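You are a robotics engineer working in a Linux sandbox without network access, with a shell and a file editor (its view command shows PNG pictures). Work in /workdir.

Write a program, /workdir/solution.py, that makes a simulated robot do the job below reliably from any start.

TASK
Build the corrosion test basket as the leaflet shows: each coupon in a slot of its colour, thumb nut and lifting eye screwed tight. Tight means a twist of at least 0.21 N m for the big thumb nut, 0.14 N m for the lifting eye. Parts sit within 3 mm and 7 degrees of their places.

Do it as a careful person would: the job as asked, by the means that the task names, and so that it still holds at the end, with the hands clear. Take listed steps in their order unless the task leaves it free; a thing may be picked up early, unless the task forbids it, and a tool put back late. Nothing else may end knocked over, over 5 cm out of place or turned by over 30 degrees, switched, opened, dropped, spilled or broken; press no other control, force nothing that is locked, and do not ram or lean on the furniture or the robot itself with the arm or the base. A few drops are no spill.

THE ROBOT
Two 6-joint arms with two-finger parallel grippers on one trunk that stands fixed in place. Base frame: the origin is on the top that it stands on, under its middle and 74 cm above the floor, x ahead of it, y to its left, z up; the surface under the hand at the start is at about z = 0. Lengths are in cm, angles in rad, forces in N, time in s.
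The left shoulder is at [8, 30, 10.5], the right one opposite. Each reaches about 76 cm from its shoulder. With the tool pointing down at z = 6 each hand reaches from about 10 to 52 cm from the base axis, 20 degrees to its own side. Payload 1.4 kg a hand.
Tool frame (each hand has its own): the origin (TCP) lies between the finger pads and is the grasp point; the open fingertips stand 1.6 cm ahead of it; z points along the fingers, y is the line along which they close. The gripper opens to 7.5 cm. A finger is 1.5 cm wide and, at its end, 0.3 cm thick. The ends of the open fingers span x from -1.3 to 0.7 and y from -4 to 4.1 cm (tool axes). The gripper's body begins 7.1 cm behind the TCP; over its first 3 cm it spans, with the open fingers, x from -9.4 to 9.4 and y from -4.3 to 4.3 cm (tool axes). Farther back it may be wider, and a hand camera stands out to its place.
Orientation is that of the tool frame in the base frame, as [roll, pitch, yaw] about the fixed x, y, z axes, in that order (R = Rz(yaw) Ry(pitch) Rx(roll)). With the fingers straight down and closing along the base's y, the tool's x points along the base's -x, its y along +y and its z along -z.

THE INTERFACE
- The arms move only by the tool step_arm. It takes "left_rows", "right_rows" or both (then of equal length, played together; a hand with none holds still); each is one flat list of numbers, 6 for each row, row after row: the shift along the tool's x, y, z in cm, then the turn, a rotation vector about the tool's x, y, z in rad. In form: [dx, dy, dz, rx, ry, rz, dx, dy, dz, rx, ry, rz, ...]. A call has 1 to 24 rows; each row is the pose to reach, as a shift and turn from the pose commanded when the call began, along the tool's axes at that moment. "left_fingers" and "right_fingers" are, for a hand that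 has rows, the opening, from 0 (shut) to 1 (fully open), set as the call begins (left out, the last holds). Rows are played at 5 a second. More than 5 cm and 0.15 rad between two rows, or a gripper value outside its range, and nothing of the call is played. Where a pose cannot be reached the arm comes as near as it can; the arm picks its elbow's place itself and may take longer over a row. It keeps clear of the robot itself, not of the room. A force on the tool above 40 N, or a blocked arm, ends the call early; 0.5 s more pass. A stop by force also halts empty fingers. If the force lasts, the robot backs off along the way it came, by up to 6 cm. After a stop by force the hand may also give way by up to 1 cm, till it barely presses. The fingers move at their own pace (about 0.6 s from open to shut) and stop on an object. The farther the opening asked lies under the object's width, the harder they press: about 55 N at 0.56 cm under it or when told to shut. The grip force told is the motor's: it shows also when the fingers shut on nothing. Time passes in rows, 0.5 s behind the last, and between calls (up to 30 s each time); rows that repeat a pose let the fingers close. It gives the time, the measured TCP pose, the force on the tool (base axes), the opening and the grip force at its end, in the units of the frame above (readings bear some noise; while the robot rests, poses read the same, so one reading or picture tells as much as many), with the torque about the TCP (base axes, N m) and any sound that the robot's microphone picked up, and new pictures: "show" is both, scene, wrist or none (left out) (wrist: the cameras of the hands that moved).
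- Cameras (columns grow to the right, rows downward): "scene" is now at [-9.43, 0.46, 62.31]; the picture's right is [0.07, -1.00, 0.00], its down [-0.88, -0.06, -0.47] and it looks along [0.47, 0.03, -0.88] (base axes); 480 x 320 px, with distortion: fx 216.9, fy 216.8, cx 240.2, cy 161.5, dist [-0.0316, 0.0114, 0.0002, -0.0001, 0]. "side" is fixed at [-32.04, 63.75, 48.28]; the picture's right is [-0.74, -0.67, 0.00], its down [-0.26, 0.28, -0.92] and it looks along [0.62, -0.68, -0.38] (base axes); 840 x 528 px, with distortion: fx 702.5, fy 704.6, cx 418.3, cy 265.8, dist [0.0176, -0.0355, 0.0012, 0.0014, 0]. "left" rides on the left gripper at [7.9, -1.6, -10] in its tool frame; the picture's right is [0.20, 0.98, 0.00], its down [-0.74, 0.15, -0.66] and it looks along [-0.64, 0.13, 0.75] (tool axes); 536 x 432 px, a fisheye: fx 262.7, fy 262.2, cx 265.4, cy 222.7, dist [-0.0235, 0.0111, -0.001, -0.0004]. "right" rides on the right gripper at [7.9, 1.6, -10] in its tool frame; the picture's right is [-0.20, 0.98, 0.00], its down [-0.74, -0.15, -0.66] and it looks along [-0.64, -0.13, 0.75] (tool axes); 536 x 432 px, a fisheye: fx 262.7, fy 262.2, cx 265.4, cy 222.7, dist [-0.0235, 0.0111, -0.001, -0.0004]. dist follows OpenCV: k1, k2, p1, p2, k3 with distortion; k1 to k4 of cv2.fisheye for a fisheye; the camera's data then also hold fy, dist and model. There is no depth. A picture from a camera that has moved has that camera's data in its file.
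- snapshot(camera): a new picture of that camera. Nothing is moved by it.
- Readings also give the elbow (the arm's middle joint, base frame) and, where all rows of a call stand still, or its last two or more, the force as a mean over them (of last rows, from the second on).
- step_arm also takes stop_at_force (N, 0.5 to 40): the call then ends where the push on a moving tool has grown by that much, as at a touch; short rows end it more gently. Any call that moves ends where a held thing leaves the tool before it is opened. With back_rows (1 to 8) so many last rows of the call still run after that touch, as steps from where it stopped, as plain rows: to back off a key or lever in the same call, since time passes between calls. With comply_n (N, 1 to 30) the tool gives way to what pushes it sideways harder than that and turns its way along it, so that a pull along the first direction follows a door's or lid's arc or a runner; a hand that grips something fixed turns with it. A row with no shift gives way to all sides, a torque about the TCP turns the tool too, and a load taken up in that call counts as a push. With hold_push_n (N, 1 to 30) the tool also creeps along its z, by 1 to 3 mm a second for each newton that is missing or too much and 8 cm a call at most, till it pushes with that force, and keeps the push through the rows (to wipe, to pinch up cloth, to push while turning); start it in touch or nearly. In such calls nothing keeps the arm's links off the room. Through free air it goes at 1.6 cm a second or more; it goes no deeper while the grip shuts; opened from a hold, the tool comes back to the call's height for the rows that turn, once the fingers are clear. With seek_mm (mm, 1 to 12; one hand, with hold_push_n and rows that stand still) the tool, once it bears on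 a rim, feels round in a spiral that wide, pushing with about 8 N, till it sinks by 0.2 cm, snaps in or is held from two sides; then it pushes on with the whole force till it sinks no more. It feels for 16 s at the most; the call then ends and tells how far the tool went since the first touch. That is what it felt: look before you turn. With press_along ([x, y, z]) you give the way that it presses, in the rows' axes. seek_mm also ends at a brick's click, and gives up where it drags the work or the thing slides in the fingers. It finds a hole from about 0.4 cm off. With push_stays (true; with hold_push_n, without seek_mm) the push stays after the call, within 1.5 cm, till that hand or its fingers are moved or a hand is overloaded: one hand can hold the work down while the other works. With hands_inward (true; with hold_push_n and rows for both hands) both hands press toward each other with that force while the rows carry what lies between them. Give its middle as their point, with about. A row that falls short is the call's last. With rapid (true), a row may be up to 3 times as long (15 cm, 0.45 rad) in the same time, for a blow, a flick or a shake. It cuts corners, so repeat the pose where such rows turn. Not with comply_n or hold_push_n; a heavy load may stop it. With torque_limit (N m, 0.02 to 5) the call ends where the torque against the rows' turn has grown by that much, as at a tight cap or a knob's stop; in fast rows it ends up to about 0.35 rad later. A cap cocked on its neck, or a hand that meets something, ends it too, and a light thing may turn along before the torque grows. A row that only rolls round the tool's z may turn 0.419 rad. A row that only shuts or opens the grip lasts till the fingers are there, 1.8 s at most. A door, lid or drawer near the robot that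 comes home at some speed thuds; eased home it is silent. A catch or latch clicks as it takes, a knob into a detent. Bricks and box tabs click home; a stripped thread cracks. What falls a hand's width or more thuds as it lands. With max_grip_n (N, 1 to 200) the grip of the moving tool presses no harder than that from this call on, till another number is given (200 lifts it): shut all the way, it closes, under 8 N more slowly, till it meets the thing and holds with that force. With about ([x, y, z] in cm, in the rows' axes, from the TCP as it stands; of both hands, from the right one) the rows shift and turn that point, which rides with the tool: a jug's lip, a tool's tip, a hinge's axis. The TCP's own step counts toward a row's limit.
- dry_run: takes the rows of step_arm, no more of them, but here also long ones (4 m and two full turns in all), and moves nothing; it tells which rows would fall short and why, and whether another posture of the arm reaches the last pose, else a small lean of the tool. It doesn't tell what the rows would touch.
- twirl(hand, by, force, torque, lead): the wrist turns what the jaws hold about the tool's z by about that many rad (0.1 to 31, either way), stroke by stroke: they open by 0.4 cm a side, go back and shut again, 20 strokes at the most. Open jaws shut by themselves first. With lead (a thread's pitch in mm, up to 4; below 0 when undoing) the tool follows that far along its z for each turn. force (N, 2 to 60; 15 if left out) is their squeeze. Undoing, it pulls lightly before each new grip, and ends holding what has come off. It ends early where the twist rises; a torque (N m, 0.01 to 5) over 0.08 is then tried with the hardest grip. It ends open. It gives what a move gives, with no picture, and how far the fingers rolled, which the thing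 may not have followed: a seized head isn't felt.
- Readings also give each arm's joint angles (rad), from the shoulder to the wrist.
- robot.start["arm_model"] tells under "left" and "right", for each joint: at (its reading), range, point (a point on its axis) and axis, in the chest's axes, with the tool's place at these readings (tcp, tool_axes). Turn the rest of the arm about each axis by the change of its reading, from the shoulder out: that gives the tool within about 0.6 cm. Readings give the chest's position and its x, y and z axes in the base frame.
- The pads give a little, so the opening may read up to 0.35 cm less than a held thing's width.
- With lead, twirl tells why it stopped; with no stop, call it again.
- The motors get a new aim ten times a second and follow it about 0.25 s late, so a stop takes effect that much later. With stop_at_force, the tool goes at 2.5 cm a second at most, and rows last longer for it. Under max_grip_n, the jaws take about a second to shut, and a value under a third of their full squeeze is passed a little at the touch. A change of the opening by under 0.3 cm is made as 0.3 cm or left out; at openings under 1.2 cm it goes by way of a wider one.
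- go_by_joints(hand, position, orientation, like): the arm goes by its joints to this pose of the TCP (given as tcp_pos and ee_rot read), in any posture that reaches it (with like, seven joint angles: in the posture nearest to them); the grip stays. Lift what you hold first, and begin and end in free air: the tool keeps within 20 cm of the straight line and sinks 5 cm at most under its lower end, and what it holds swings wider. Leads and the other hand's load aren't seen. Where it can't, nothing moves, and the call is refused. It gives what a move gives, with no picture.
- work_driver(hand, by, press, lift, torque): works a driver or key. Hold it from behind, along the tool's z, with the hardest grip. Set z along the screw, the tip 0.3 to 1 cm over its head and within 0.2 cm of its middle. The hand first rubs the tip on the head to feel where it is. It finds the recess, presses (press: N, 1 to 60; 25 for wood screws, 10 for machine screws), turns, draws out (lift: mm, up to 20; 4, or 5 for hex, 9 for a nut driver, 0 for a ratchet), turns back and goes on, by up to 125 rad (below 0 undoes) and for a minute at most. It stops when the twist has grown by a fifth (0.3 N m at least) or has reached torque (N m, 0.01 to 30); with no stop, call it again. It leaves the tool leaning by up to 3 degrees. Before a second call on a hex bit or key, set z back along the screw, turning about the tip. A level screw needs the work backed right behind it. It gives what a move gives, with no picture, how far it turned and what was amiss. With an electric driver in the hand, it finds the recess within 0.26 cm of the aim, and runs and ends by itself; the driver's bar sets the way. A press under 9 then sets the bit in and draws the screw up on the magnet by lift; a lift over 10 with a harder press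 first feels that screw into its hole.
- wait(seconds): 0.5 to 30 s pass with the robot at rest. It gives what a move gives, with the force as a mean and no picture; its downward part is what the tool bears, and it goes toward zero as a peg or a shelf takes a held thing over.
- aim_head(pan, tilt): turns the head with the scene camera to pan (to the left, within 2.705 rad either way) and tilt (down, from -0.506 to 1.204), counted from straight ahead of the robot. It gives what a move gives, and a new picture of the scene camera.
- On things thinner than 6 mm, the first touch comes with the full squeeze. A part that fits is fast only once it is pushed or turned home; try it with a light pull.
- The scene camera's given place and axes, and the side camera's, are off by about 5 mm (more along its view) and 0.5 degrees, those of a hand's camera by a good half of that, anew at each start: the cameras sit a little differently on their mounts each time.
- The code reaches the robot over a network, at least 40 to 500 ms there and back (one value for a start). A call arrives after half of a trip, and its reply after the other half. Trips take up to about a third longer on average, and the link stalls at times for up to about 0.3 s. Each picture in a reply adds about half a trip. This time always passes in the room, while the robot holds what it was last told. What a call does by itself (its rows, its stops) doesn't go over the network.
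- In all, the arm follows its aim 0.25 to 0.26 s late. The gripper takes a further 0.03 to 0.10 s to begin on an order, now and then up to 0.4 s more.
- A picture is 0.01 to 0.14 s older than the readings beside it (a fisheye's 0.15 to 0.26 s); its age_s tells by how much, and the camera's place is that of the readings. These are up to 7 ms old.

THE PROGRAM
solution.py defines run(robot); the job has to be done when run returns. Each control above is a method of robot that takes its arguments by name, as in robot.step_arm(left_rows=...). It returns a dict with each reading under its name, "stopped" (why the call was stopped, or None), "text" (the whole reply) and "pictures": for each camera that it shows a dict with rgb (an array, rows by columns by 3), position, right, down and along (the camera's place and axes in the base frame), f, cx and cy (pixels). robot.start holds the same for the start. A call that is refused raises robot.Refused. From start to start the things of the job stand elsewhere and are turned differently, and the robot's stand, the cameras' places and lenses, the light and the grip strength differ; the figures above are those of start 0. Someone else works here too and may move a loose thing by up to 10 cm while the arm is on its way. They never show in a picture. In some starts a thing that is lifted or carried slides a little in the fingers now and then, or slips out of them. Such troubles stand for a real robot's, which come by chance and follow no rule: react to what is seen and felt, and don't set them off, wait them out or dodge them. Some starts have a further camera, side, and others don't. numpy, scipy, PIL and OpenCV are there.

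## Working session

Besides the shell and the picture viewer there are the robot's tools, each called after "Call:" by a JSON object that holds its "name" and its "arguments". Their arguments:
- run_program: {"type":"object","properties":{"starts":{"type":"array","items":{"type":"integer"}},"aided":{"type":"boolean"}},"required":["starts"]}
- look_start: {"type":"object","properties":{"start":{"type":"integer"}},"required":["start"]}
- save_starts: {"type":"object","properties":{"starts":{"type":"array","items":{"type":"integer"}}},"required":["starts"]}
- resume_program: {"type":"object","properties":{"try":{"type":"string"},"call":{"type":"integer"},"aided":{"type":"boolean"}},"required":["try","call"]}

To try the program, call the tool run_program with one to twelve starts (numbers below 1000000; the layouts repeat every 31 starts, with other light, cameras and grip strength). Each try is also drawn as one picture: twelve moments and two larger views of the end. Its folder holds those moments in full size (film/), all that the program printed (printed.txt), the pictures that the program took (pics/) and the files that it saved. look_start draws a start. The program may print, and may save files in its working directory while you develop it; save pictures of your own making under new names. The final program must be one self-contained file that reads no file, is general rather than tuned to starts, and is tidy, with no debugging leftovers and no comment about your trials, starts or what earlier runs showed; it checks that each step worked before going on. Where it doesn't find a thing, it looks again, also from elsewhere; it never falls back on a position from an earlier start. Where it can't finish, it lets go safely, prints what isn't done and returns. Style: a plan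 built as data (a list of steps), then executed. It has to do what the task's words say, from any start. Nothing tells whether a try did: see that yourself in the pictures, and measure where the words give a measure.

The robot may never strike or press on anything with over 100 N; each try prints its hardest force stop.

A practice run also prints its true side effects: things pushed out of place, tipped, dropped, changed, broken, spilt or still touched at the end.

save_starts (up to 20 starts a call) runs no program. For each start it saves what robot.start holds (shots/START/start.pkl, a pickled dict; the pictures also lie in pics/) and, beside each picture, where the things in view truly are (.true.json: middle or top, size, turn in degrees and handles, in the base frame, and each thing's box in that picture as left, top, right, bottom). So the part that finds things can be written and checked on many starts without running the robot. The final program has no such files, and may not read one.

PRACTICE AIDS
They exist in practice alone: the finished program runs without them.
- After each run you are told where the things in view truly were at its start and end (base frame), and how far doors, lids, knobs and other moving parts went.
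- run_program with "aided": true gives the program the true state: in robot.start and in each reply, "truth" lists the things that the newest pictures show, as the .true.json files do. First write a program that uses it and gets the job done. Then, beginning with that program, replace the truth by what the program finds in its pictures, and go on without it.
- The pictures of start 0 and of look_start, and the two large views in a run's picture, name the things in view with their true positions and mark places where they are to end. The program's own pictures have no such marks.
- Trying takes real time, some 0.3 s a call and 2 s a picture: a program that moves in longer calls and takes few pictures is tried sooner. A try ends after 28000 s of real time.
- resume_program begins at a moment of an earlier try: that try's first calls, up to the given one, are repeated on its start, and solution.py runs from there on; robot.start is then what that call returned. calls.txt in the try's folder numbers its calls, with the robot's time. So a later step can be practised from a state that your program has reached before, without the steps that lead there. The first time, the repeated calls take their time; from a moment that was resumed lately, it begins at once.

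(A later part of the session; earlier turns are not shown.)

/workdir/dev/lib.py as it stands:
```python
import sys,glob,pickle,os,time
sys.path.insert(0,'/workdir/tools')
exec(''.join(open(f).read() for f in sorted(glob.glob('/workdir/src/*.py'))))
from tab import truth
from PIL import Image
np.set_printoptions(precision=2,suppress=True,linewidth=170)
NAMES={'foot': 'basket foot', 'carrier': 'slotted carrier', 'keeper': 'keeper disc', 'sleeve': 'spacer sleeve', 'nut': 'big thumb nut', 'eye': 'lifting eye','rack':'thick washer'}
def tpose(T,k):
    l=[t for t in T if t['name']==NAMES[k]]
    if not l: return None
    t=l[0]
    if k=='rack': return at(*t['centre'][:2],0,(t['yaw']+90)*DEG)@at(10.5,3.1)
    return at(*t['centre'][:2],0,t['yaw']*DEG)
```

```bash
cd /workdir && (python3 dev/p1.py 4 5 6 7 8 9 10 11 12 14 15 16 17 > scratch/o1.txt & python3 dev/p1.py 18 19 20 21 22 23 24 25 26 27 28 29 30 44 > scratch/o2.txt; wait); cat scratch/o1.txt scratch/o2.txt | sed 's/co://g; s/gu://g'
```

```text
4 t2 cost 4.0 [22.8 -2.5] -> [18. -6.] l2.4(20)  ca:r2.0(-25) sl:r2.3(30) r2.6(0) r2.6(0) r2.6(0) r2.5(-5) r2.3(35) r2.5(-5) r2.6(0) r2.6(0) r2.5(10) ke:l2.4(20) wa:r2.5(10) nu:r2.4(10) scr:r2.1(0) ey:viar1.9(4)l1.9(90) scr:r1.8(0)
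5 t2 cost 1.7 [22.   9.7]  ca:l2.3(-25) sl:l2.3(-30) r2.4(-5) r2.3(35) r2.3(35) r2.0(10) l2.3(35) l1.7(45) r2.5(0) l2.3(40) r2.3(-30) ke:l2.4(20) wa:l2.4(20) nu:l2.4(10) scr:l2.2(0) ey:r1.9(90) scr:l1.9(0)
6 t2 cost 2.3 [11.6 11.1] -> [16.5  7.5] l2.4(20)  ca:l2.1(-25) sl:l2.3(30) r2.6(0) l2.5(10) r2.3(35) r2.5(10) r2.5(10) r2.2(15) r2.5(-10) r2.5(10) r2.5(10) ke:l2.4(20) wa:l2.5(10) nu:l2.4(20) scr:l2.2(0) ey:r1.7(80) scr:l1.9(0)
7 t4 cost 5.5 [25.  2.] -> [13.5  6. ] l2.4(20)  ca:l2.2(-25) sl:l2.3(30) r2.5(10) l2.2(15) l2.0(15) r2.3(35) r2.5(10) l2.2(40) r2.1(10) r2.6(0) r2.5(10) ke:l2.4(20) wa:l2.4(20) nu:l2.4(20) scr:l1.9(0) ey:vial1.9(-6)r1.9(90) scr:l1.6(0)
8 t2 cost 3.3 [25.6 16.1] -> [28.5 16.5] l2.4(20)  ca:l2.0(-25) sl:l2.3(30) l2.6(5) l2.5(10) l2.3(35) l2.3(30) l2.3(35) r2.3(35) l2.3(30) l2.3(30) r2.3(30) ke:l2.4(20) wa:l2.5(10) nu:l2.4(10) scr:l2.2(0) ey:l1.4(90) scr:l1.9(0)
9 t5 cost 51.6 [33.9  2. ] -> [19.5 -1.5] l2.4(20)  ca:l2.3(-25) sl:r2.3(30) r2.4(10) r2.4(10) r2.6(0) r2.3(35) r2.4(-15) r2.6(5) r2.6(0) r2.6(0) r2.6(0) ke:l2.4(20) wa:r2.4(10) nu:r2.4(20) scr:r1.9(0) ey:r1.9(90) scr:-
10 t2 cost 2.7 [28.6 21. ]  ca:l2.2(-25) sl:l2.3(-30) l2.6(0) l2.6(0) l2.6(0) l2.5(10) l2.0(25) l2.4(-15) l2.4(10) l2.4(-20) l2.3(30) ke:l2.4(20) wa:l2.5(10) nu:l2.4(20) scr:l2.2(0) ey:- scr:l1.9(0)
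11 t5 cost 54.8 [36.6  0. ] -> [28.5 18. ] l2.3(30)  ca:l2.2(-25) sl:l2.3(-30) l2.2(15) l2.3(35) l2.1(30) r2.3(35) r2.3(35) - l2.2(50) r2.3(30) r2.1(30) ke:l2.4(20) wa:l2.3(30) nu:l2.4(10) scr:l2.2(0) ey:- scr:l1.9(0)
12 t3 cost 3.9 [22.6 -7.3] -> [16.5 -4.5] r2.4(20)  ca:l2.1(-25) sl:r2.3(-30) r2.6(0) r2.5(10) r2.3(35) r2.5(-10) r2.6(0) r2.6(0) r2.5(10) r2.6(0) r2.5(10) ke:l2.4(20) wa:r2.5(10) nu:r2.4(10) scr:r2.1(0) ey:vial1.9(6)l1.9(90) scr:r1.8(0)
14 t2 cost 4.6 [31.   3.2] -> [15. -9.] l2.4(20)  ca:l2.1(-20) sl:r2.3(30) r2.6(0) r2.6(5) r2.3(35) r2.3(35) r2.5(10) r2.4(-5) r2.6(0) r2.6(0) r2.5(10) ke:l2.4(20) wa:r2.5(10) nu:r1.9(-20) scr:r2.1(0) ey:viar1.9(-6)l1.9(90) scr:r1.8(0)
15 t3 cost 3.9 [20.   8.5]  ca:l2.0(-25) sl:l2.3(30) r2.4(10) r2.2(10) l2.5(10) r2.3(35) r2.2(-10) l1.8(30) r2.5(0) r2.5(-10) l2.3(40) ke:l2.4(20) wa:l2.5(10) nu:l1.9(-20) scr:l2.2(0) ey:- scr:l1.9(0)
16 t2 cost 5.3 [ 19.4 -10.4] -> [13.5 -4.5] l2.4(20)  ca:l2.1(-25) sl:r2.3(30) r1.9(15) r2.3(30) r2.6(-5) r2.6(0) r2.6(0) r2.2(15) r2.6(0) r2.6(0) r2.1(10) ke:l2.4(20) wa:r2.5(10) nu:r2.3(-20) scr:r1.6(0) ey:r1.6(90) scr:r1.3(0)
17 t2 cost 2.5 [15.2  7.3]  ca:l2.2(-25) sl:l2.3(-30) l2.3(10) r2.3(35) r2.6(0) r2.5(10) r2.5(10) r2.2(10) r2.6(0) r2.5(10) r2.5(10) ke:l2.4(20) wa:l2.4(20) nu:l2.4(20) scr:l2.2(0) ey:viar1.9(14)r1.9(90) scr:l1.9(0)
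18 t2 cost 1.7 [14.4  4.9]  ca:l2.0(-25) sl:l2.3(30) l2.1(15) l2.4(10) r2.6(0) r2.6(5) r2.5(5) r2.5(10) r2.6(0) r2.5(10) r2.4(0) ke:l2.4(20) wa:l2.4(20) nu:l2.4(10) scr:l2.1(0) ey:l1.4(90) scr:l1.8(0)
19 t3 cost 4.9 [39.8 26.1] -> [28.5 21. ] l2.4(20)  ca:l2.1(-25) sl:l2.1(40) l2.5(10) l2.3(10) l2.3(35) l2.0(25) l2.3(35) r2.3(35) l2.3(30) l2.3(40) r2.3(40) ke:l2.4(20) wa:l2.4(20) nu:l2.3(-20) scr:l2.1(0) ey:vial1.9(-6)r1.9(90) scr:l1.8(0)
20 t2 cost 4.1 [36.7 15.1] -> [15.   7.5] l2.4(20)  ca:l2.1(-25) sl:r2.3(-30) l2.6(5) l2.5(5) r2.5(10) r2.5(10) l2.2(15) r2.3(35) r2.5(10) r2.5(10) r2.6(0) ke:l2.4(20) wa:l2.5(10) nu:l2.4(20) scr:l2.1(0) ey:- scr:l1.8(0)
21 t6 cost 51.5 [25.5  1.8] -> [24.   4.5] l2.4(20)  ca:l2.3(-25) sl:l2.3(-30) l2.2(30) r2.3(35) r2.6(0) r2.5(10) r2.5(10) r2.5(10) r2.6(0) r2.5(10) r2.6(0) ke:l2.4(20) wa:r2.4(20) nu:l2.4(20) scr:l1.9(0) ey:r1.9(90) scr:-
22 t2 cost 1.8 [13.1 11.7] -> [18.   7.5] l2.4(20)  ca:l2.2(-25) sl:r2.3(-30) r2.5(10) r2.6(0) l2.4(10) r2.3(35) r2.5(10) l2.3(35) r2.6(0) r2.6(0) r2.5(10) ke:l2.4(20) wa:l2.5(10) nu:r2.3(-20) scr:l2.2(0) ey:r1.9(90) scr:l1.9(0)
23 t2 cost 2.0 [21.8 14.6] -> [24.  10.5] l2.4(20)  ca:l2.2(-25) sl:l2.3(-30) l2.6(0) l2.6(5) l2.5(10) l2.3(35) l2.3(35) r2.3(35) l2.3(-30) l2.3(30) r2.5(-10) ke:l2.4(20) wa:l2.5(10) nu:l2.4(20) scr:l2.1(0) ey:r1.9(90) scr:l1.8(0)
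24 t2 cost 2.8 [17.5 10.8] -> [18.  6.] l2.4(20)  ca:l2.0(-25) sl:r2.2(30) l2.5(10) l2.5(10) r2.5(10) r2.5(10) l2.5(10) l2.5(10) r2.5(10) r2.6(0) r2.6(0) ke:l2.4(20) wa:l2.4(20) nu:l2.2(-20) scr:l2.1(0) ey:l1.5(90) scr:l1.8(0)
25 t2 cost 2.2 [17.1 11. ] -> [19.5  7.5] l2.4(20)  ca:l2.2(-25) sl:l2.3(30) r2.5(10) r2.5(0) l2.5(10) r2.3(35) r2.2(15) l2.3(40) r2.6(0) r2.5(-10) l2.3(40) ke:l2.4(20) wa:l2.5(10) nu:l2.4(10) scr:l2.2(0) ey:r1.9(90) scr:l1.9(0)
26 t2 cost 3.2 [22.5 20.1] -> [13.5  6. ] l2.4(20)  ca:l2.1(-25) sl:l2.3(30) r2.2(15) l2.2(15) l2.6(5) l2.5(10) l2.3(35) l2.3(30) r2.3(30) r2.4(10) l2.3(-30) ke:l2.4(20) wa:l2.5(10) nu:r2.4(20) scr:l1.9(0) ey:r1.9(90) scr:l1.6(0)
27 t3 cost 2.3 [23. 14.] -> [18.  6.] l2.4(20)  ca:l2.3(-25) sl:l2.3(-30) l2.6(5) r2.3(35) l2.6(5) l2.5(10) r2.5(10) r2.5(10) r2.6(0) r2.5(10) r2.6(0) ke:l2.4(20) wa:l2.5(10) nu:l2.4(10) scr:l2.1(0) ey:l1.5(90) scr:l1.8(0)
28 t2 cost 4.2 [27.8  6.6] -> [19.5  7.5] l2.4(20)  ca:l2.0(-25) sl:r2.2(30) l2.4(10) r2.3(35) r2.4(10) r2.5(10) r2.5(10) r2.4(-5) r2.6(0) r2.3(10) r2.4(10) ke:l2.4(20) wa:l2.4(20) nu:l2.4(10) scr:l2.2(0) ey:- scr:l1.9(0)
29 t2 cost 4.1 [36.6 10.3] -> [16.5 -4.5] l2.4(20)  ca:l2.2(-25) sl:r2.2(30) r2.3(35) r2.6(0) r2.6(0) r2.6(0) r2.5(10) r2.3(35) r2.6(0) r2.6(0) r2.4(-10) ke:l2.4(20) wa:r2.5(10) nu:r2.4(20) scr:r2.1(0) ey:- scr:r1.8(0)
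30 t5 cost 53.8 [37.6  9.8] -> [15. -3.] r2.3(40)  ca:l2.0(-25) sl:r2.2(30) l2.5(10) l2.5(10) r2.6(0) r2.6(5) r2.5(10) r2.2(15) r2.6(0) r2.6(0) r2.1(10) ke:l2.4(20) wa:r2.5(10) nu:r2.4(20) scr:r2.1(0) ey:vial1.9(6)l1.9(90) scr:-
44 t2 cost 1.7 [22.7 -3.2] -> [16.5 -4.5] l2.4(20)  ca:l2.3(-25) sl:l2.3(-30) r2.6(0) r2.6(0) r2.5(5) r2.3(35) r2.6(0) r2.6(0) r2.6(0) r2.6(0) r2.6(0) ke:l2.4(20) wa:r2.5(10) nu:r2.4(10) scr:r2.1(0) ey:l1.9(90) scr:r1.8(0)
```

```bash
cd /workdir && ls -la . src dev tools && wc -l src/*.py dev/*.py
```

```text
.:
total 96
drwxr-xr-x 10 agent agent  4096 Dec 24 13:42 .
drwxr-xr-x 22 root  root   4096 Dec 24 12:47 ..
drwxr-xr-x  2 agent agent  4096 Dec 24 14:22 dev
drwxr-xr-x  2 agent agent  4096 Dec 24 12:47 pics
drwxr-xr-x 20 agent agent  4096 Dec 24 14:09 runs
drwxr-xr-x  2 agent agent  4096 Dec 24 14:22 scratch
drwxr-xr-x 37 agent agent  4096 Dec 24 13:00 shots
-rw-r--r--  1 agent agent 50405 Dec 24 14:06 solution.py
drwxr-xr-x  2 agent agent  4096 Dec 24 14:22 src
drwxr-xr-x  3 agent agent  4096 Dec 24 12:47 start0
drwxr-xr-x  2 agent agent  4096 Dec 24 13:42 tools

dev:
total 80
drwxr-xr-x  2 agent agent 4096 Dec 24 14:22 .
drwxr-xr-x 10 agent agent 4096 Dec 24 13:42 ..
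-rw-r--r--  1 agent agent 1654 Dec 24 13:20 ba.py
-rw-r--r--  1 agent agent 3304 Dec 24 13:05 base.py
-rw-r--r--  1 agent agent 1524 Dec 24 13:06 e1.py
-rw-r--r--  1 agent agent 1072 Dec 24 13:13 e2.py
-rw-r--r--  1 agent agent 1453 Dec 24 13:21 e3.py
-rw-r--r--  1 agent agent 1495 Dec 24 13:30 e4.py
-rw-r--r--  1 agent agent 2046 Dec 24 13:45 e5.py
-rw-r--r--  1 agent agent  828 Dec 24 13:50 e6.py
-rw-r--r--  1 agent agent 1955 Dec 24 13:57 e7.py
-rw-r--r--  1 agent agent  488 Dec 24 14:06 e8.py
-rw-r--r--  1 agent agent 4338 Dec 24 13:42 harness.py
-rw-r--r--  1 agent agent  653 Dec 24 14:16 lib.py
-rw-r--r--  1 agent agent 1610 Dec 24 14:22 p1.py
-rw-r--r--  1 agent agent 1753 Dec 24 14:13 s1.py
-rw-r--r--  1 agent agent 1648 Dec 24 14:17 s2.py
-rw-r--r--  1 agent agent 1040 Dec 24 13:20 viz.py
-rw-r--r--  1 agent agent 1879 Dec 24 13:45 x.py

src:
total 88
drwxr-xr-x  2 agent agent  4096 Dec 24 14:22 .
drwxr-xr-x 10 agent agent  4096 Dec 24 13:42 ..
-rw-r--r--  1 agent agent  1780 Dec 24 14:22 a_geom.py
-rw-r--r--  1 agent agent  4459 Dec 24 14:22 b_kin.py
-rw-r--r--  1 agent agent  6999 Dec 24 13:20 c_vision.py
-rw-r--r--  1 agent agent  3693 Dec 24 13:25 d_fit.py
-rw-r--r--  1 agent agent  8995 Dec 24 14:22 e1_parts.py
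-rw-r--r--  1 agent agent  5872 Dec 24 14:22 e2_survey.py
-rw-r--r--  1 agent agent  8703 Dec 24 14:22 f_arm.py
-rw-r--r--  1 agent agent  6669 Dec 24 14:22 g_bench.py
-rw-r--r--  1 agent agent 10474 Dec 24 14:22 h_plan.py
-rw-r--r--  1 agent agent  1393 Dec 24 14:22 k_job.py

tools:
total 36
drwxr-xr-x  2 agent agent 4096 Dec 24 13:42 .
drwxr-xr-x 10 agent agent 4096 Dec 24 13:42 ..
-rwxr-xr-x  1 agent agent  214 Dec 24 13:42 build.sh
-rw-r--r--  1 agent agent 1557 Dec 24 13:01 cam.py
-rw-r--r--  1 agent agent  698 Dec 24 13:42 fits.py
-rw-r--r--  1 agent agent  933 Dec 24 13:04 kin.py
-rw-r--r--  1 agent agent  558 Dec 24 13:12 mont.py
-rw-r--r--  1 agent agent  405 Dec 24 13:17 rect.py
-rw-r--r--  1 agent agent 1001 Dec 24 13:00 tab.py
   79 src/a_geom.py
   73 src/b_kin.py
  160 src/c_vision.py
   65 src/d_fit.py
  205 src/e1_parts.py
  107 src/e2_survey.py
  180 src/f_arm.py
  134 src/g_bench.py
  189 src/h_plan.py
   27 src/k_job.py
   29 dev/ba.py
   63 dev/base.py
   35 dev/e1.py
   23 dev/e2.py
   25 dev/e3.py
   31 dev/e4.py
   32 dev/e5.py
   16 dev/e6.py
   32 dev/e7.py
    8 dev/e8.py
   76 dev/harness.py
   13 dev/lib.py
   30 dev/p1.py
   28 dev/s1.py
   27 dev/s2.py
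   17 dev/viz.py
   35 dev/x.py
 1739 total
```

```bash
cd /workdir && cat src/a_geom.py src/b_kin.py src/c_vision.py src/d_fit.py
```

```text
import cv2
import numpy as np
from scipy.spatial import ConvexHull
from scipy.spatial.transform import Rotation

# ---------------------------------------------------------------- geometry
# Lengths are in cm, angles in rad; a pose is a 4 x 4 matrix.

PI = np.pi
DEG = PI / 180
UP = np.array([0.0, 0.0, 1.0])


def pose(xyz=(0, 0, 0), rotvec=(0, 0, 0)):
    T = np.eye(4)
    T[:3, :3] = cv2.Rodrigues(np.array(rotvec, float))[0]
    T[:3, 3] = xyz
    return T


def at(x, y, z=0.0, yaw=0.0):
    return pose((x, y, z), (0, 0, yaw))


def inv(T):
    out = np.eye(4)
    out[:3, :3] = T[:3, :3].T
    out[:3, 3] = -T[:3, :3].T @ T[:3, 3]
    return out


def apply(T, points):
    return np.asarray(points, float) @ T[:3, :3].T + T[:3, 3]


def twist(T):
    """Shift and rotation vector of a pose; the inverse of pose()."""
    return np.r_[T[:3, 3], Rotation.from_matrix(T[:3, :3]).as_rotvec()]


def moved(T, shift):
    return pose(shift) @ T


def between(A, B, share):
    step = twist(inv(A) @ B) * share
    return A @ pose(step[:3], step[3:])


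def yaw_of(T):
    return np.arctan2(T[1, 0], T[0, 0])


def tilt_of(T):
    return np.arccos(np.clip(T[2, 2], -1, 1))


def wrap(angle, period=2 * PI):
    return (angle + period / 2) % period - period / 2


def polar(radius, angle, z=0.0):
    return np.array([radius * np.cos(angle), radius * np.sin(angle), z])


def norm(v):
    return float(np.linalg.norm(v))


def turned(T, centre, angle):
    """The pose T turned about the upright line through centre."""
    return at(*centre[:2], 0, angle) @ at(*-centre[:2]) @ T


def tool(xyz, yaw, lean=0.0):
    """Tool pose with its camera looking toward yaw and its fingers leaning that way from straight down."""
    return at(*xyz, yaw) @ pose(rotvec=(0, PI - lean, 0))


# ---------------------------------------------------------------- the arms' build
# Joint angles here: turn, shoulder, elbow, wrist pitch, wrist swing, roll.

SHOULDERS = {"left": np.array([6.0, 30.0, 10.5]), "right": np.array([6.0, -30.0, 10.5])}
UPPER_ARM, FOREARM, FOREARM_BEND, WRIST = 26.4, np.hypot(24.5, 6.0), np.arctan2(6.0, 24.5), 7.4
WRIST_TO_TCP = np.array([4.4, 0.0, 16.63])
POINT_DOWN = np.diag([-1.0, 1.0, -1.0])
JOINT_LOW = np.array([-2.4, -1.0, 0.5, -1.536, -1.45, -2.059])
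JOINT_HIGH = np.array([2.4, 2.0, 3.0, 1.536, 1.45, 2.059])


def forward(side, q):
    """Tool pose of joint angles q, or a stack of poses of a stack of angles."""
    turn, shoulder, elbow, wrist, swing, roll = np.asarray(q, float).T
    pitch = shoulder + elbow + wrist - PI
    fore = shoulder + elbow - FOREARM_BEND
    out = 2 + UPPER_ARM * np.sin(shoulder) + FOREARM * np.sin(fore) - WRIST * np.sin(pitch)
    up = UPPER_ARM * np.cos(shoulder) + FOREARM * np.cos(fore) - WRIST * np.cos(pitch)
    R = Rotation.from_euler("ZYX", np.stack([turn, pitch, swing], -1)).as_matrix()
    R = R @ Rotation.from_rotvec(roll[..., None] * UP).as_matrix() @ POINT_DOWN
    T = np.zeros(R.shape[:-2] + (4, 4))
    T[..., :3, :3], T[..., 3, 3] = R, 1
    T[..., :3, 3] = SHOULDERS[side] + np.stack([out * np.cos(turn), out * np.sin(turn), up], -1) + R @ WRIST_TO_TCP
    return T


def inverse(side, T):
    """Joint angles of a tool pose or a stack of them, limits aside. Beyond its length the arm is stretched out."""
    x, y, z = np.moveaxis(T[..., :3, 3] - T[..., :3, :3] @ WRIST_TO_TCP - SHOULDERS[side], -1, 0)
    turn = np.arctan2(y, x)
    M, c, s = T[..., :3, :3] @ POINT_DOWN, np.cos(turn)[..., None], np.sin(turn)[..., None]
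    ahead, aside = c * M[..., 0, :] + s * M[..., 1, :], c * M[..., 1, :] - s * M[..., 0, :]
    pitch, roll = np.arctan2(ahead[..., 2], M[..., 2, 2]), np.arctan2(aside[..., 0], aside[..., 1])
    swing = np.arcsin(np.clip(-aside[..., 2], -1, 1))
    out, up = np.hypot(x, y) - 2 + WRIST * np.sin(pitch), z + WRIST * np.cos(pitch)
    span = np.hypot(out, up)
    corner = lambda a, b, opposite: np.arccos(np.clip((a * a + b * b - opposite ** 2) / (2 * a * b), -1, 1))
    shoulder = np.arctan2(out, up) - corner(UPPER_ARM, span, FOREARM)
    elbow = PI + FOREARM_BEND - corner(UPPER_ARM, FOREARM, span)
    return np.stack([turn, shoulder, elbow, PI + pitch - shoulder - elbow, swing, roll], -1)


def gravity_torques(q):
    """Rough weight moments (N m) about the shoulder, the elbow and the wrist."""
    upper = UPPER_ARM * np.sin(q[..., 1])
    fore = FOREARM * np.sin(q[..., 1] + q[..., 2] - FOREARM_BEND)
    hand = 10 * np.sin(q[..., 1] + q[..., 2] + q[..., 3])
    return 0.098 * np.stack([3.2 * upper + 1.95 * fore + hand, 1.95 * fore + hand, hand], -1)


# One finger, with y counted from its pad: the outline that its camera sees, its convex pieces, and balls that fill it.
FINGER_OUTLINE = np.array([[0.647, 2.097, -4.467], [0.648, 0.753, -1.238], [0.654, 0.271, 1.449],
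                           [0.616, 0.02, 1.51], [-0.588, -0.033, 1.341], [-4.179, 0.164, -2.624]])
FINGER_KNEE = [(0.68, 0.05, -1.3), (0.68, 0.78, -1.3), (-3.1, 0.05, -1.3), (-3.1, 0.6, -1.3)]
FINGER_PIECES = [FINGER_KNEE + [(0.68, 0, 1.55), (-0.5, 0, 1.55), (0.68, 0.28, 1.55), (-0.5, 0.28, 1.55)],
                 FINGER_KNEE + [(0.9, 0.3, -7.2), (0.8, 2.9, -6), (0.9, 2.8, -7.2), (-9, 0.3, -6), (-9, 1.5, -6)]]
FINGER_BALLS = np.array(
    [(0.5, 0.14, 1.42, 0.18), (-0.3, 0.14, 1.42, 0.18), (0.4, 0.22, 0.7, 0.26), (-0.9, 0.22, 0.7, 0.24)]
    + [(x, 0.28, -0.1, 0.3) for x in (0.4, -0.6, -1.6)] + [(x, 0.38, -1.2, 0.4) for x in (0.3, -0.6, -1.6, -2.6)]
    + [(x, 0.6, -2.3, 0.6) for x in (0.1, -1.1, -2.3, -3.4)] + [(x, 0.9, -3.7, 0.85) for x in (-0.1, -1.7, -3.3, -4.8)]
    + [(x, 1.35, -5.6, 1.3) for x in (-0.5, -2.5, -4.5)] + [(x, 0.9, -5.5, 0.9) for x in (-6.4, -8, -9.6)])
# The rail, the motors, the camera's stalk and the camera of the right hand.
BODY_BALLS = np.array(
    [(x, y, -8.3, 1.25) for x in (-0.4, -2.6, -5.4, -8.2) for y in (-3.8, -1.9, 0, 1.9, 3.8)]
    + [(-4.4, 0, z, 3.3) for z in (-11.5, -14.5, -17.5)] + [(-4.4, 0, -22, 4.5)]
    + [(x, 0.6 + 0.12 * x, -12.4 + 0.12 * x, 0.7) for x in (-0.5, 1, 2.5, 4, 5.5)] + [(8.6, 1.75, -10.9, 1.9)])


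def hand_balls(side, gap):
    finger = FINGER_BALLS + [0, gap / 2, 0, 0]
    return np.r_[finger, finger * [1, -1, 1, 1], BODY_BALLS * [1, 1 if side == "right" else -1, 1, 1]]


# ---------------------------------------------------------------- pictures

GREY, RED, BLUE = (1 / 3, 1 / 3, 1 / 3), (1, 0, 0), (0, 0, 1)


class View:
    """A picture with its lens and the camera's pose in the base frame."""

    def __init__(self, picture):
        self.rgb = np.asarray(picture["rgb"], np.float32)
        self.focal = np.array([picture["f"], picture.get("fy", picture["f"])])
        self.centre = np.array([picture["cx"], picture["cy"]])
        self.fisheye = picture.get("model") == "fisheye"
        self.k = np.array(picture.get("dist", [0] * 5), float)
        self.pose = np.eye(4)
        axes = np.stack([picture[name] for name in ("right", "down", "along")], 1)
        self.pose[:3, :3] = Rotation.from_matrix(axes).as_matrix()
        self.pose[:3, 3] = picture["position"]

    def pixels(self, points):
        """Pixels of points given in the camera's axes."""
        xy, z, k = points[..., :2], points[..., 2], self.k
        r = np.maximum(np.linalg.norm(xy, axis=-1), 1e-9)
        if self.fisheye:
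            a = np.arctan2(r, z)
            a2 = a * a
            bent = a * (1 + a2 * (k[0] + a2 * (k[1] + a2 * (k[2] + a2 * k[3]))))
        else:
            a = np.minimum(r / np.maximum(z, 1e-3), 3)
            bent = a * (1 + a * a * (k[0] + a * a * k[1]))
        return xy * (bent / r)[..., None] * self.focal + self.centre

    def project(self, points):
        return self.pixels(apply(inv(self.pose), points))

    def inside(self, uv, border=3):
        rows, cols = self.rgb.shape[:2]
        ok = (uv[..., 0] > border) & (uv[..., 0] < cols - 1 - border)
        ok &= (uv[..., 1] > border) & (uv[..., 1] < rows - 1 - border)
        if self.fisheye:
            ok &= np.linalg.norm(uv - self.centre, axis=-1) < 1.02 * self.focal[0] - border
        return ok

    def sample(self, uv):
        uv = uv.astype(np.float32)
        flat = uv if uv.ndim == 3 else uv[None]
        got = cv2.remap(self.rgb, flat[..., 0], flat[..., 1], cv2.INTER_CUBIC, borderMode=cv2.BORDER_REPLICATE)
        return got if uv.ndim == 3 else got[0]


# An edge is a row: its point, its direction (the shape lies to the left, as the camera sees it),
# the colour mix in which the shape is the brighter side, and 1 where either side may be brighter.

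def edge_rows(points, directions, mix):
    either = mix is None
    return np.c_[points, directions, np.tile([*(GREY if either else mix), either], (len(points), 1))]


def dark(mix):
    return tuple(-m for m in mix)


def ring(centre, radius, mix=None, count=24, span=(0, 2 * PI)):
    a = span[0] + (np.arange(count) + 0.5) / count * (span[1] - span[0])
    c, s, o = np.cos(a), np.sin(a), np.zeros(count)
    return edge_rows(np.asarray(centre) + radius * np.c_[c, s, o], np.c_[-s, c, o], mix)


def line(a, b, mix=None, count=6, trim=0.12):
    a, b = np.asarray(a, float), np.asarray(b, float)
    length = norm(b - a)
    along = np.linspace(trim, length - trim, count) if count > 1 else np.array([length / 2])
    way = (b - a) / length
    return edge_rows(a + along[:, None] * way, np.tile(way, (count, 1)), mix)


def flanks(eye, centre, radius, low, high, mix=None, count=8):
    """The two outlines of an upright cylinder seen from eye."""
    to_eye = eye[:2] - centre[:2]
    if norm(to_eye) < 1.3 * radius:
        return np.zeros((0, 10))
    facing, half = np.arctan2(to_eye[1], to_eye[0]), np.arccos(radius / norm(to_eye))
    right, left = (np.r_[centre[:2], 0] + polar(radius, facing + s * half) for s in (1, -1))
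    return np.r_[line(right + low * UP, right + high * UP, mix, count),
                 line(left + high * UP, left + low * UP, mix, count)]


def near_arc(eye, centre, radius, mix=None, count=16, share=0.9, far=False):
    """The part of a level circle that faces the eye (or faces away)."""
    to_eye = eye[:2] - np.asarray(centre)[:2]
    if norm(to_eye) < 1.15 * radius:
        return ring(centre, radius, mix, count) if far else np.zeros((0, 10))
    facing, half = np.arctan2(to_eye[1], to_eye[0]), np.arccos(radius / norm(to_eye))
    if far:
        facing, half = facing + PI, PI - half
    return ring(centre, radius, mix, count, (facing - share * half, facing + share * half))


def placed(T, edges):
    out = edges.copy()
    out[:, :3] = apply(T, edges[:, :3])
    out[:, 3:6] = edges[:, 3:6] @ T[:3, :3].T
    return out


# A solid is convex: rows (normal, offset) of the planes that bound it.

def prism(radius, low, high, x=0.0, y=0.0, sides=16):
    normals = np.array([polar(1, 2 * PI * i / sides) for i in range(sides)])
    return np.r_[np.c_[normals, normals @ [x, y, 0] + radius], [[0, 0, 1, high], [0, 0, -1, -low]]]


def block(low, high):
    return np.r_[np.c_[np.eye(3), high], np.c_[-np.eye(3), -np.asarray(low, float)]]


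def solid_at(T, solid):
    normals = solid[:, :3] @ T[:3, :3].T
    return np.c_[normals, solid[:, 3] + normals @ T[:3, 3]]


def hidden(eye, points, solids, margin):
    """Which points lie behind one of the solids, each grown by margin."""
    rays, out = points - eye, np.zeros(len(points), bool)
    for solid in solids:
        slope = rays @ solid[:, :3].T
        slope[np.abs(slope) < 1e-9] = 1e-9
        hit = (solid[:, 3] + margin - solid[:, :3] @ eye) / slope
        enter = np.where(slope < 0, hit, 0).max(1)
        leave = np.where(slope > 0, hit, 1).min(1)
        out |= np.maximum(enter, 0) < np.minimum(leave, 1)
    return out


SLOPE_KERNEL = np.array([[-0.03, -0.14, -0.33, -0.30, 0, 0.30, 0.33, 0.14, 0.03]], np.float32)


def find_edges(view, edges, reach):
    """Looks across each edge (in camera axes) for a step in the picture.

    Returns the edge's pixel, its outward normal, the step's offset along that normal, and the step's height."""
    uv = view.pixels(edges[:, :3])
    along = view.pixels(edges[:, :3] + 0.01 * edges[:, 3:6]) - uv
    along /= np.maximum(np.linalg.norm(along, axis=1, keepdims=True), 1e-9)
    normal = np.c_[-along[:, 1], along[:, 0]]
    offsets = np.arange(-np.ceil(reach) - 2.5, np.ceil(reach) + 2.6, 0.5)
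    across = uv[:, None] + offsets[:, None] * normal[:, None]
    colours = sum(view.sample(across + side * along[:, None]) for side in (-0.8, 0, 0.8)) / 3
    slopes = -cv2.filter2D(colours, -1, SLOPE_KERNEL, borderType=cv2.BORDER_REPLICATE)
    height = np.where(edges[:, 9:] > 0, np.sqrt((slopes ** 2).mean(2)), np.einsum("nkc,nc->nk", slopes, edges[:, 6:9]))
    left, middle, right = height[:, :-2], height[:, 1:-1], height[:, 2:]
    offsets = offsets[1:-1]
    merit = np.where((middle >= left) & (middle > right) & (np.abs(offsets) <= reach), np.maximum(middle, 0), 0)
    merit = np.sqrt(merit) * np.exp(-0.5 * (offsets / reach) ** 2)
    rows, best = np.arange(len(uv)), merit.argmax(1)
    a, b, c = left[rows, best], middle[rows, best], right[rows, best]
    offset = offsets[best] + 0.25 * np.clip((c - a) / np.maximum(2 * b - a - c, 1e-6), -1, 1)
    return uv, normal, offset, np.where((merit[rows, best] > 0) & view.inside(uv), b, 0)


def visible_edges(view, model, T, screens):
    """The model's edges at pose T that no screen (a solid in the base frame) hides, in the model's own axes."""
    edges = model(apply(inv(T), view.pose[:3, 3]))
    points = apply(T, edges[:, :3])
    return edges[view.inside(view.project(points)) & ~hidden(view.pose[:3, 3], points, screens, 0.12)]


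def search(view, model, guesses, span, step, screens=(), blur=1.3):
    """Slides the model from each guess over a level grid. Returns the best pose and its score (0 to 1)."""
    smooth = cv2.GaussianBlur(view.rgb, (0, 0), blur)
    slope_u, slope_v = (cv2.Sobel(smooth, -1, *order, scale=1 / 8) for order in ((1, 0), (0, 1)))
    grid = np.arange(-round(span / step), round(span / step) + 1) * step
    shifts = np.array([(x, y, 0) for x in grid for y in grid if np.hypot(x, y) <= span + step / 2])
    to_camera, best = inv(view.pose), (guesses[0], 0.0)
    for guess in guesses:
        edges = placed(to_camera @ guess, visible_edges(view, model, guess, screens))
        if len(edges) < 8:
            continue
        points = edges[:, :3] + (shifts @ to_camera[:3, :3].T)[:, None]
        uv = view.pixels(points)
        along = view.pixels(edges[:, :3] + 0.01 * edges[:, 3:6]) - view.pixels(edges[:, :3])
        along /= np.maximum(np.linalg.norm(along, axis=1, keepdims=True), 1e-9)
        u, v = uv[..., 0].astype(np.float32), uv[..., 1].astype(np.float32)
        du, dv = cv2.remap(slope_u, u, v, cv2.INTER_LINEAR), cv2.remap(slope_v, u, v, cv2.INTER_LINEAR)
        inward = du * along[:, 1:] - dv * along[:, :1]
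        askew = np.sqrt(((du * along[:, :1] + dv * along[:, 1:]) ** 2).mean(2))
        height = np.where(edges[:, 9] > 0, np.sqrt((inward ** 2).mean(2)), (inward * edges[:, 6:9]).sum(2))
        score = (height / (np.abs(height) + 2 * askew + 3) * view.inside(uv)).mean(1)
        if score.max() > best[1]:
            best = moved(guess, shifts[score.argmax()]), float(score.max())
    return best


class Fit:
    """A model's pose after fitting, how well the picture fixes it, and the share of its edges that were found."""

    def __init__(self, T, information, share, count):
        self.pose, self.information, self.share, self.count = T, information, share, count


def fit(view, model, guess, spread, screens=(), reaches=(4, 3, 2, 1.5, 1.5), least_step=5.0, prior=None):
    """Moves the model onto the picture's edges; spread is how far it may lie off the prior, in its own axes."""
    T, to_camera = guess, inv(view.pose)
    prior = guess if prior is None else prior
    stiffness = np.diag(1 / np.square(spread))
    for reach in reaches:
        edges = visible_edges(view, model, T, screens)
        if len(edges) < 6:
            return Fit(T, np.zeros((6, 6)), 0.0, 0)
        uv, normal, offset, height = find_edges(view, placed(to_camera @ T, edges), reach)
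        nudged = [apply(to_camera @ T @ pose(d[:3], d[3:]), edges[:, :3]) for d in np.eye(6) * 1e-4]
        J = np.stack([((view.pixels(p) - uv) * normal).sum(1) for p in nudged], 1) / 1e-4
        trust = np.where(height > least_step, height / (height + 3 * least_step), 0) / 0.35 ** 2
        pull = stiffness @ twist(inv(T) @ prior)
        d, scale = np.zeros(6), reach / 2
        for _ in range(5):
            weight = trust / (1 + ((offset - J @ d) / scale) ** 2) ** 2
            information = J.T @ (weight[:, None] * J)
            d = np.linalg.solve(information + stiffness, J.T @ (weight * offset) + pull)
            scale = max(0.85 * scale, reach / 3)
        T = T @ pose(d[:3], d[3:])
    found = (trust > 0) & (np.abs(offset - J @ d) < 0.6)
    return Fit(T, information, float(found.mean()), int(found.sum()))
```

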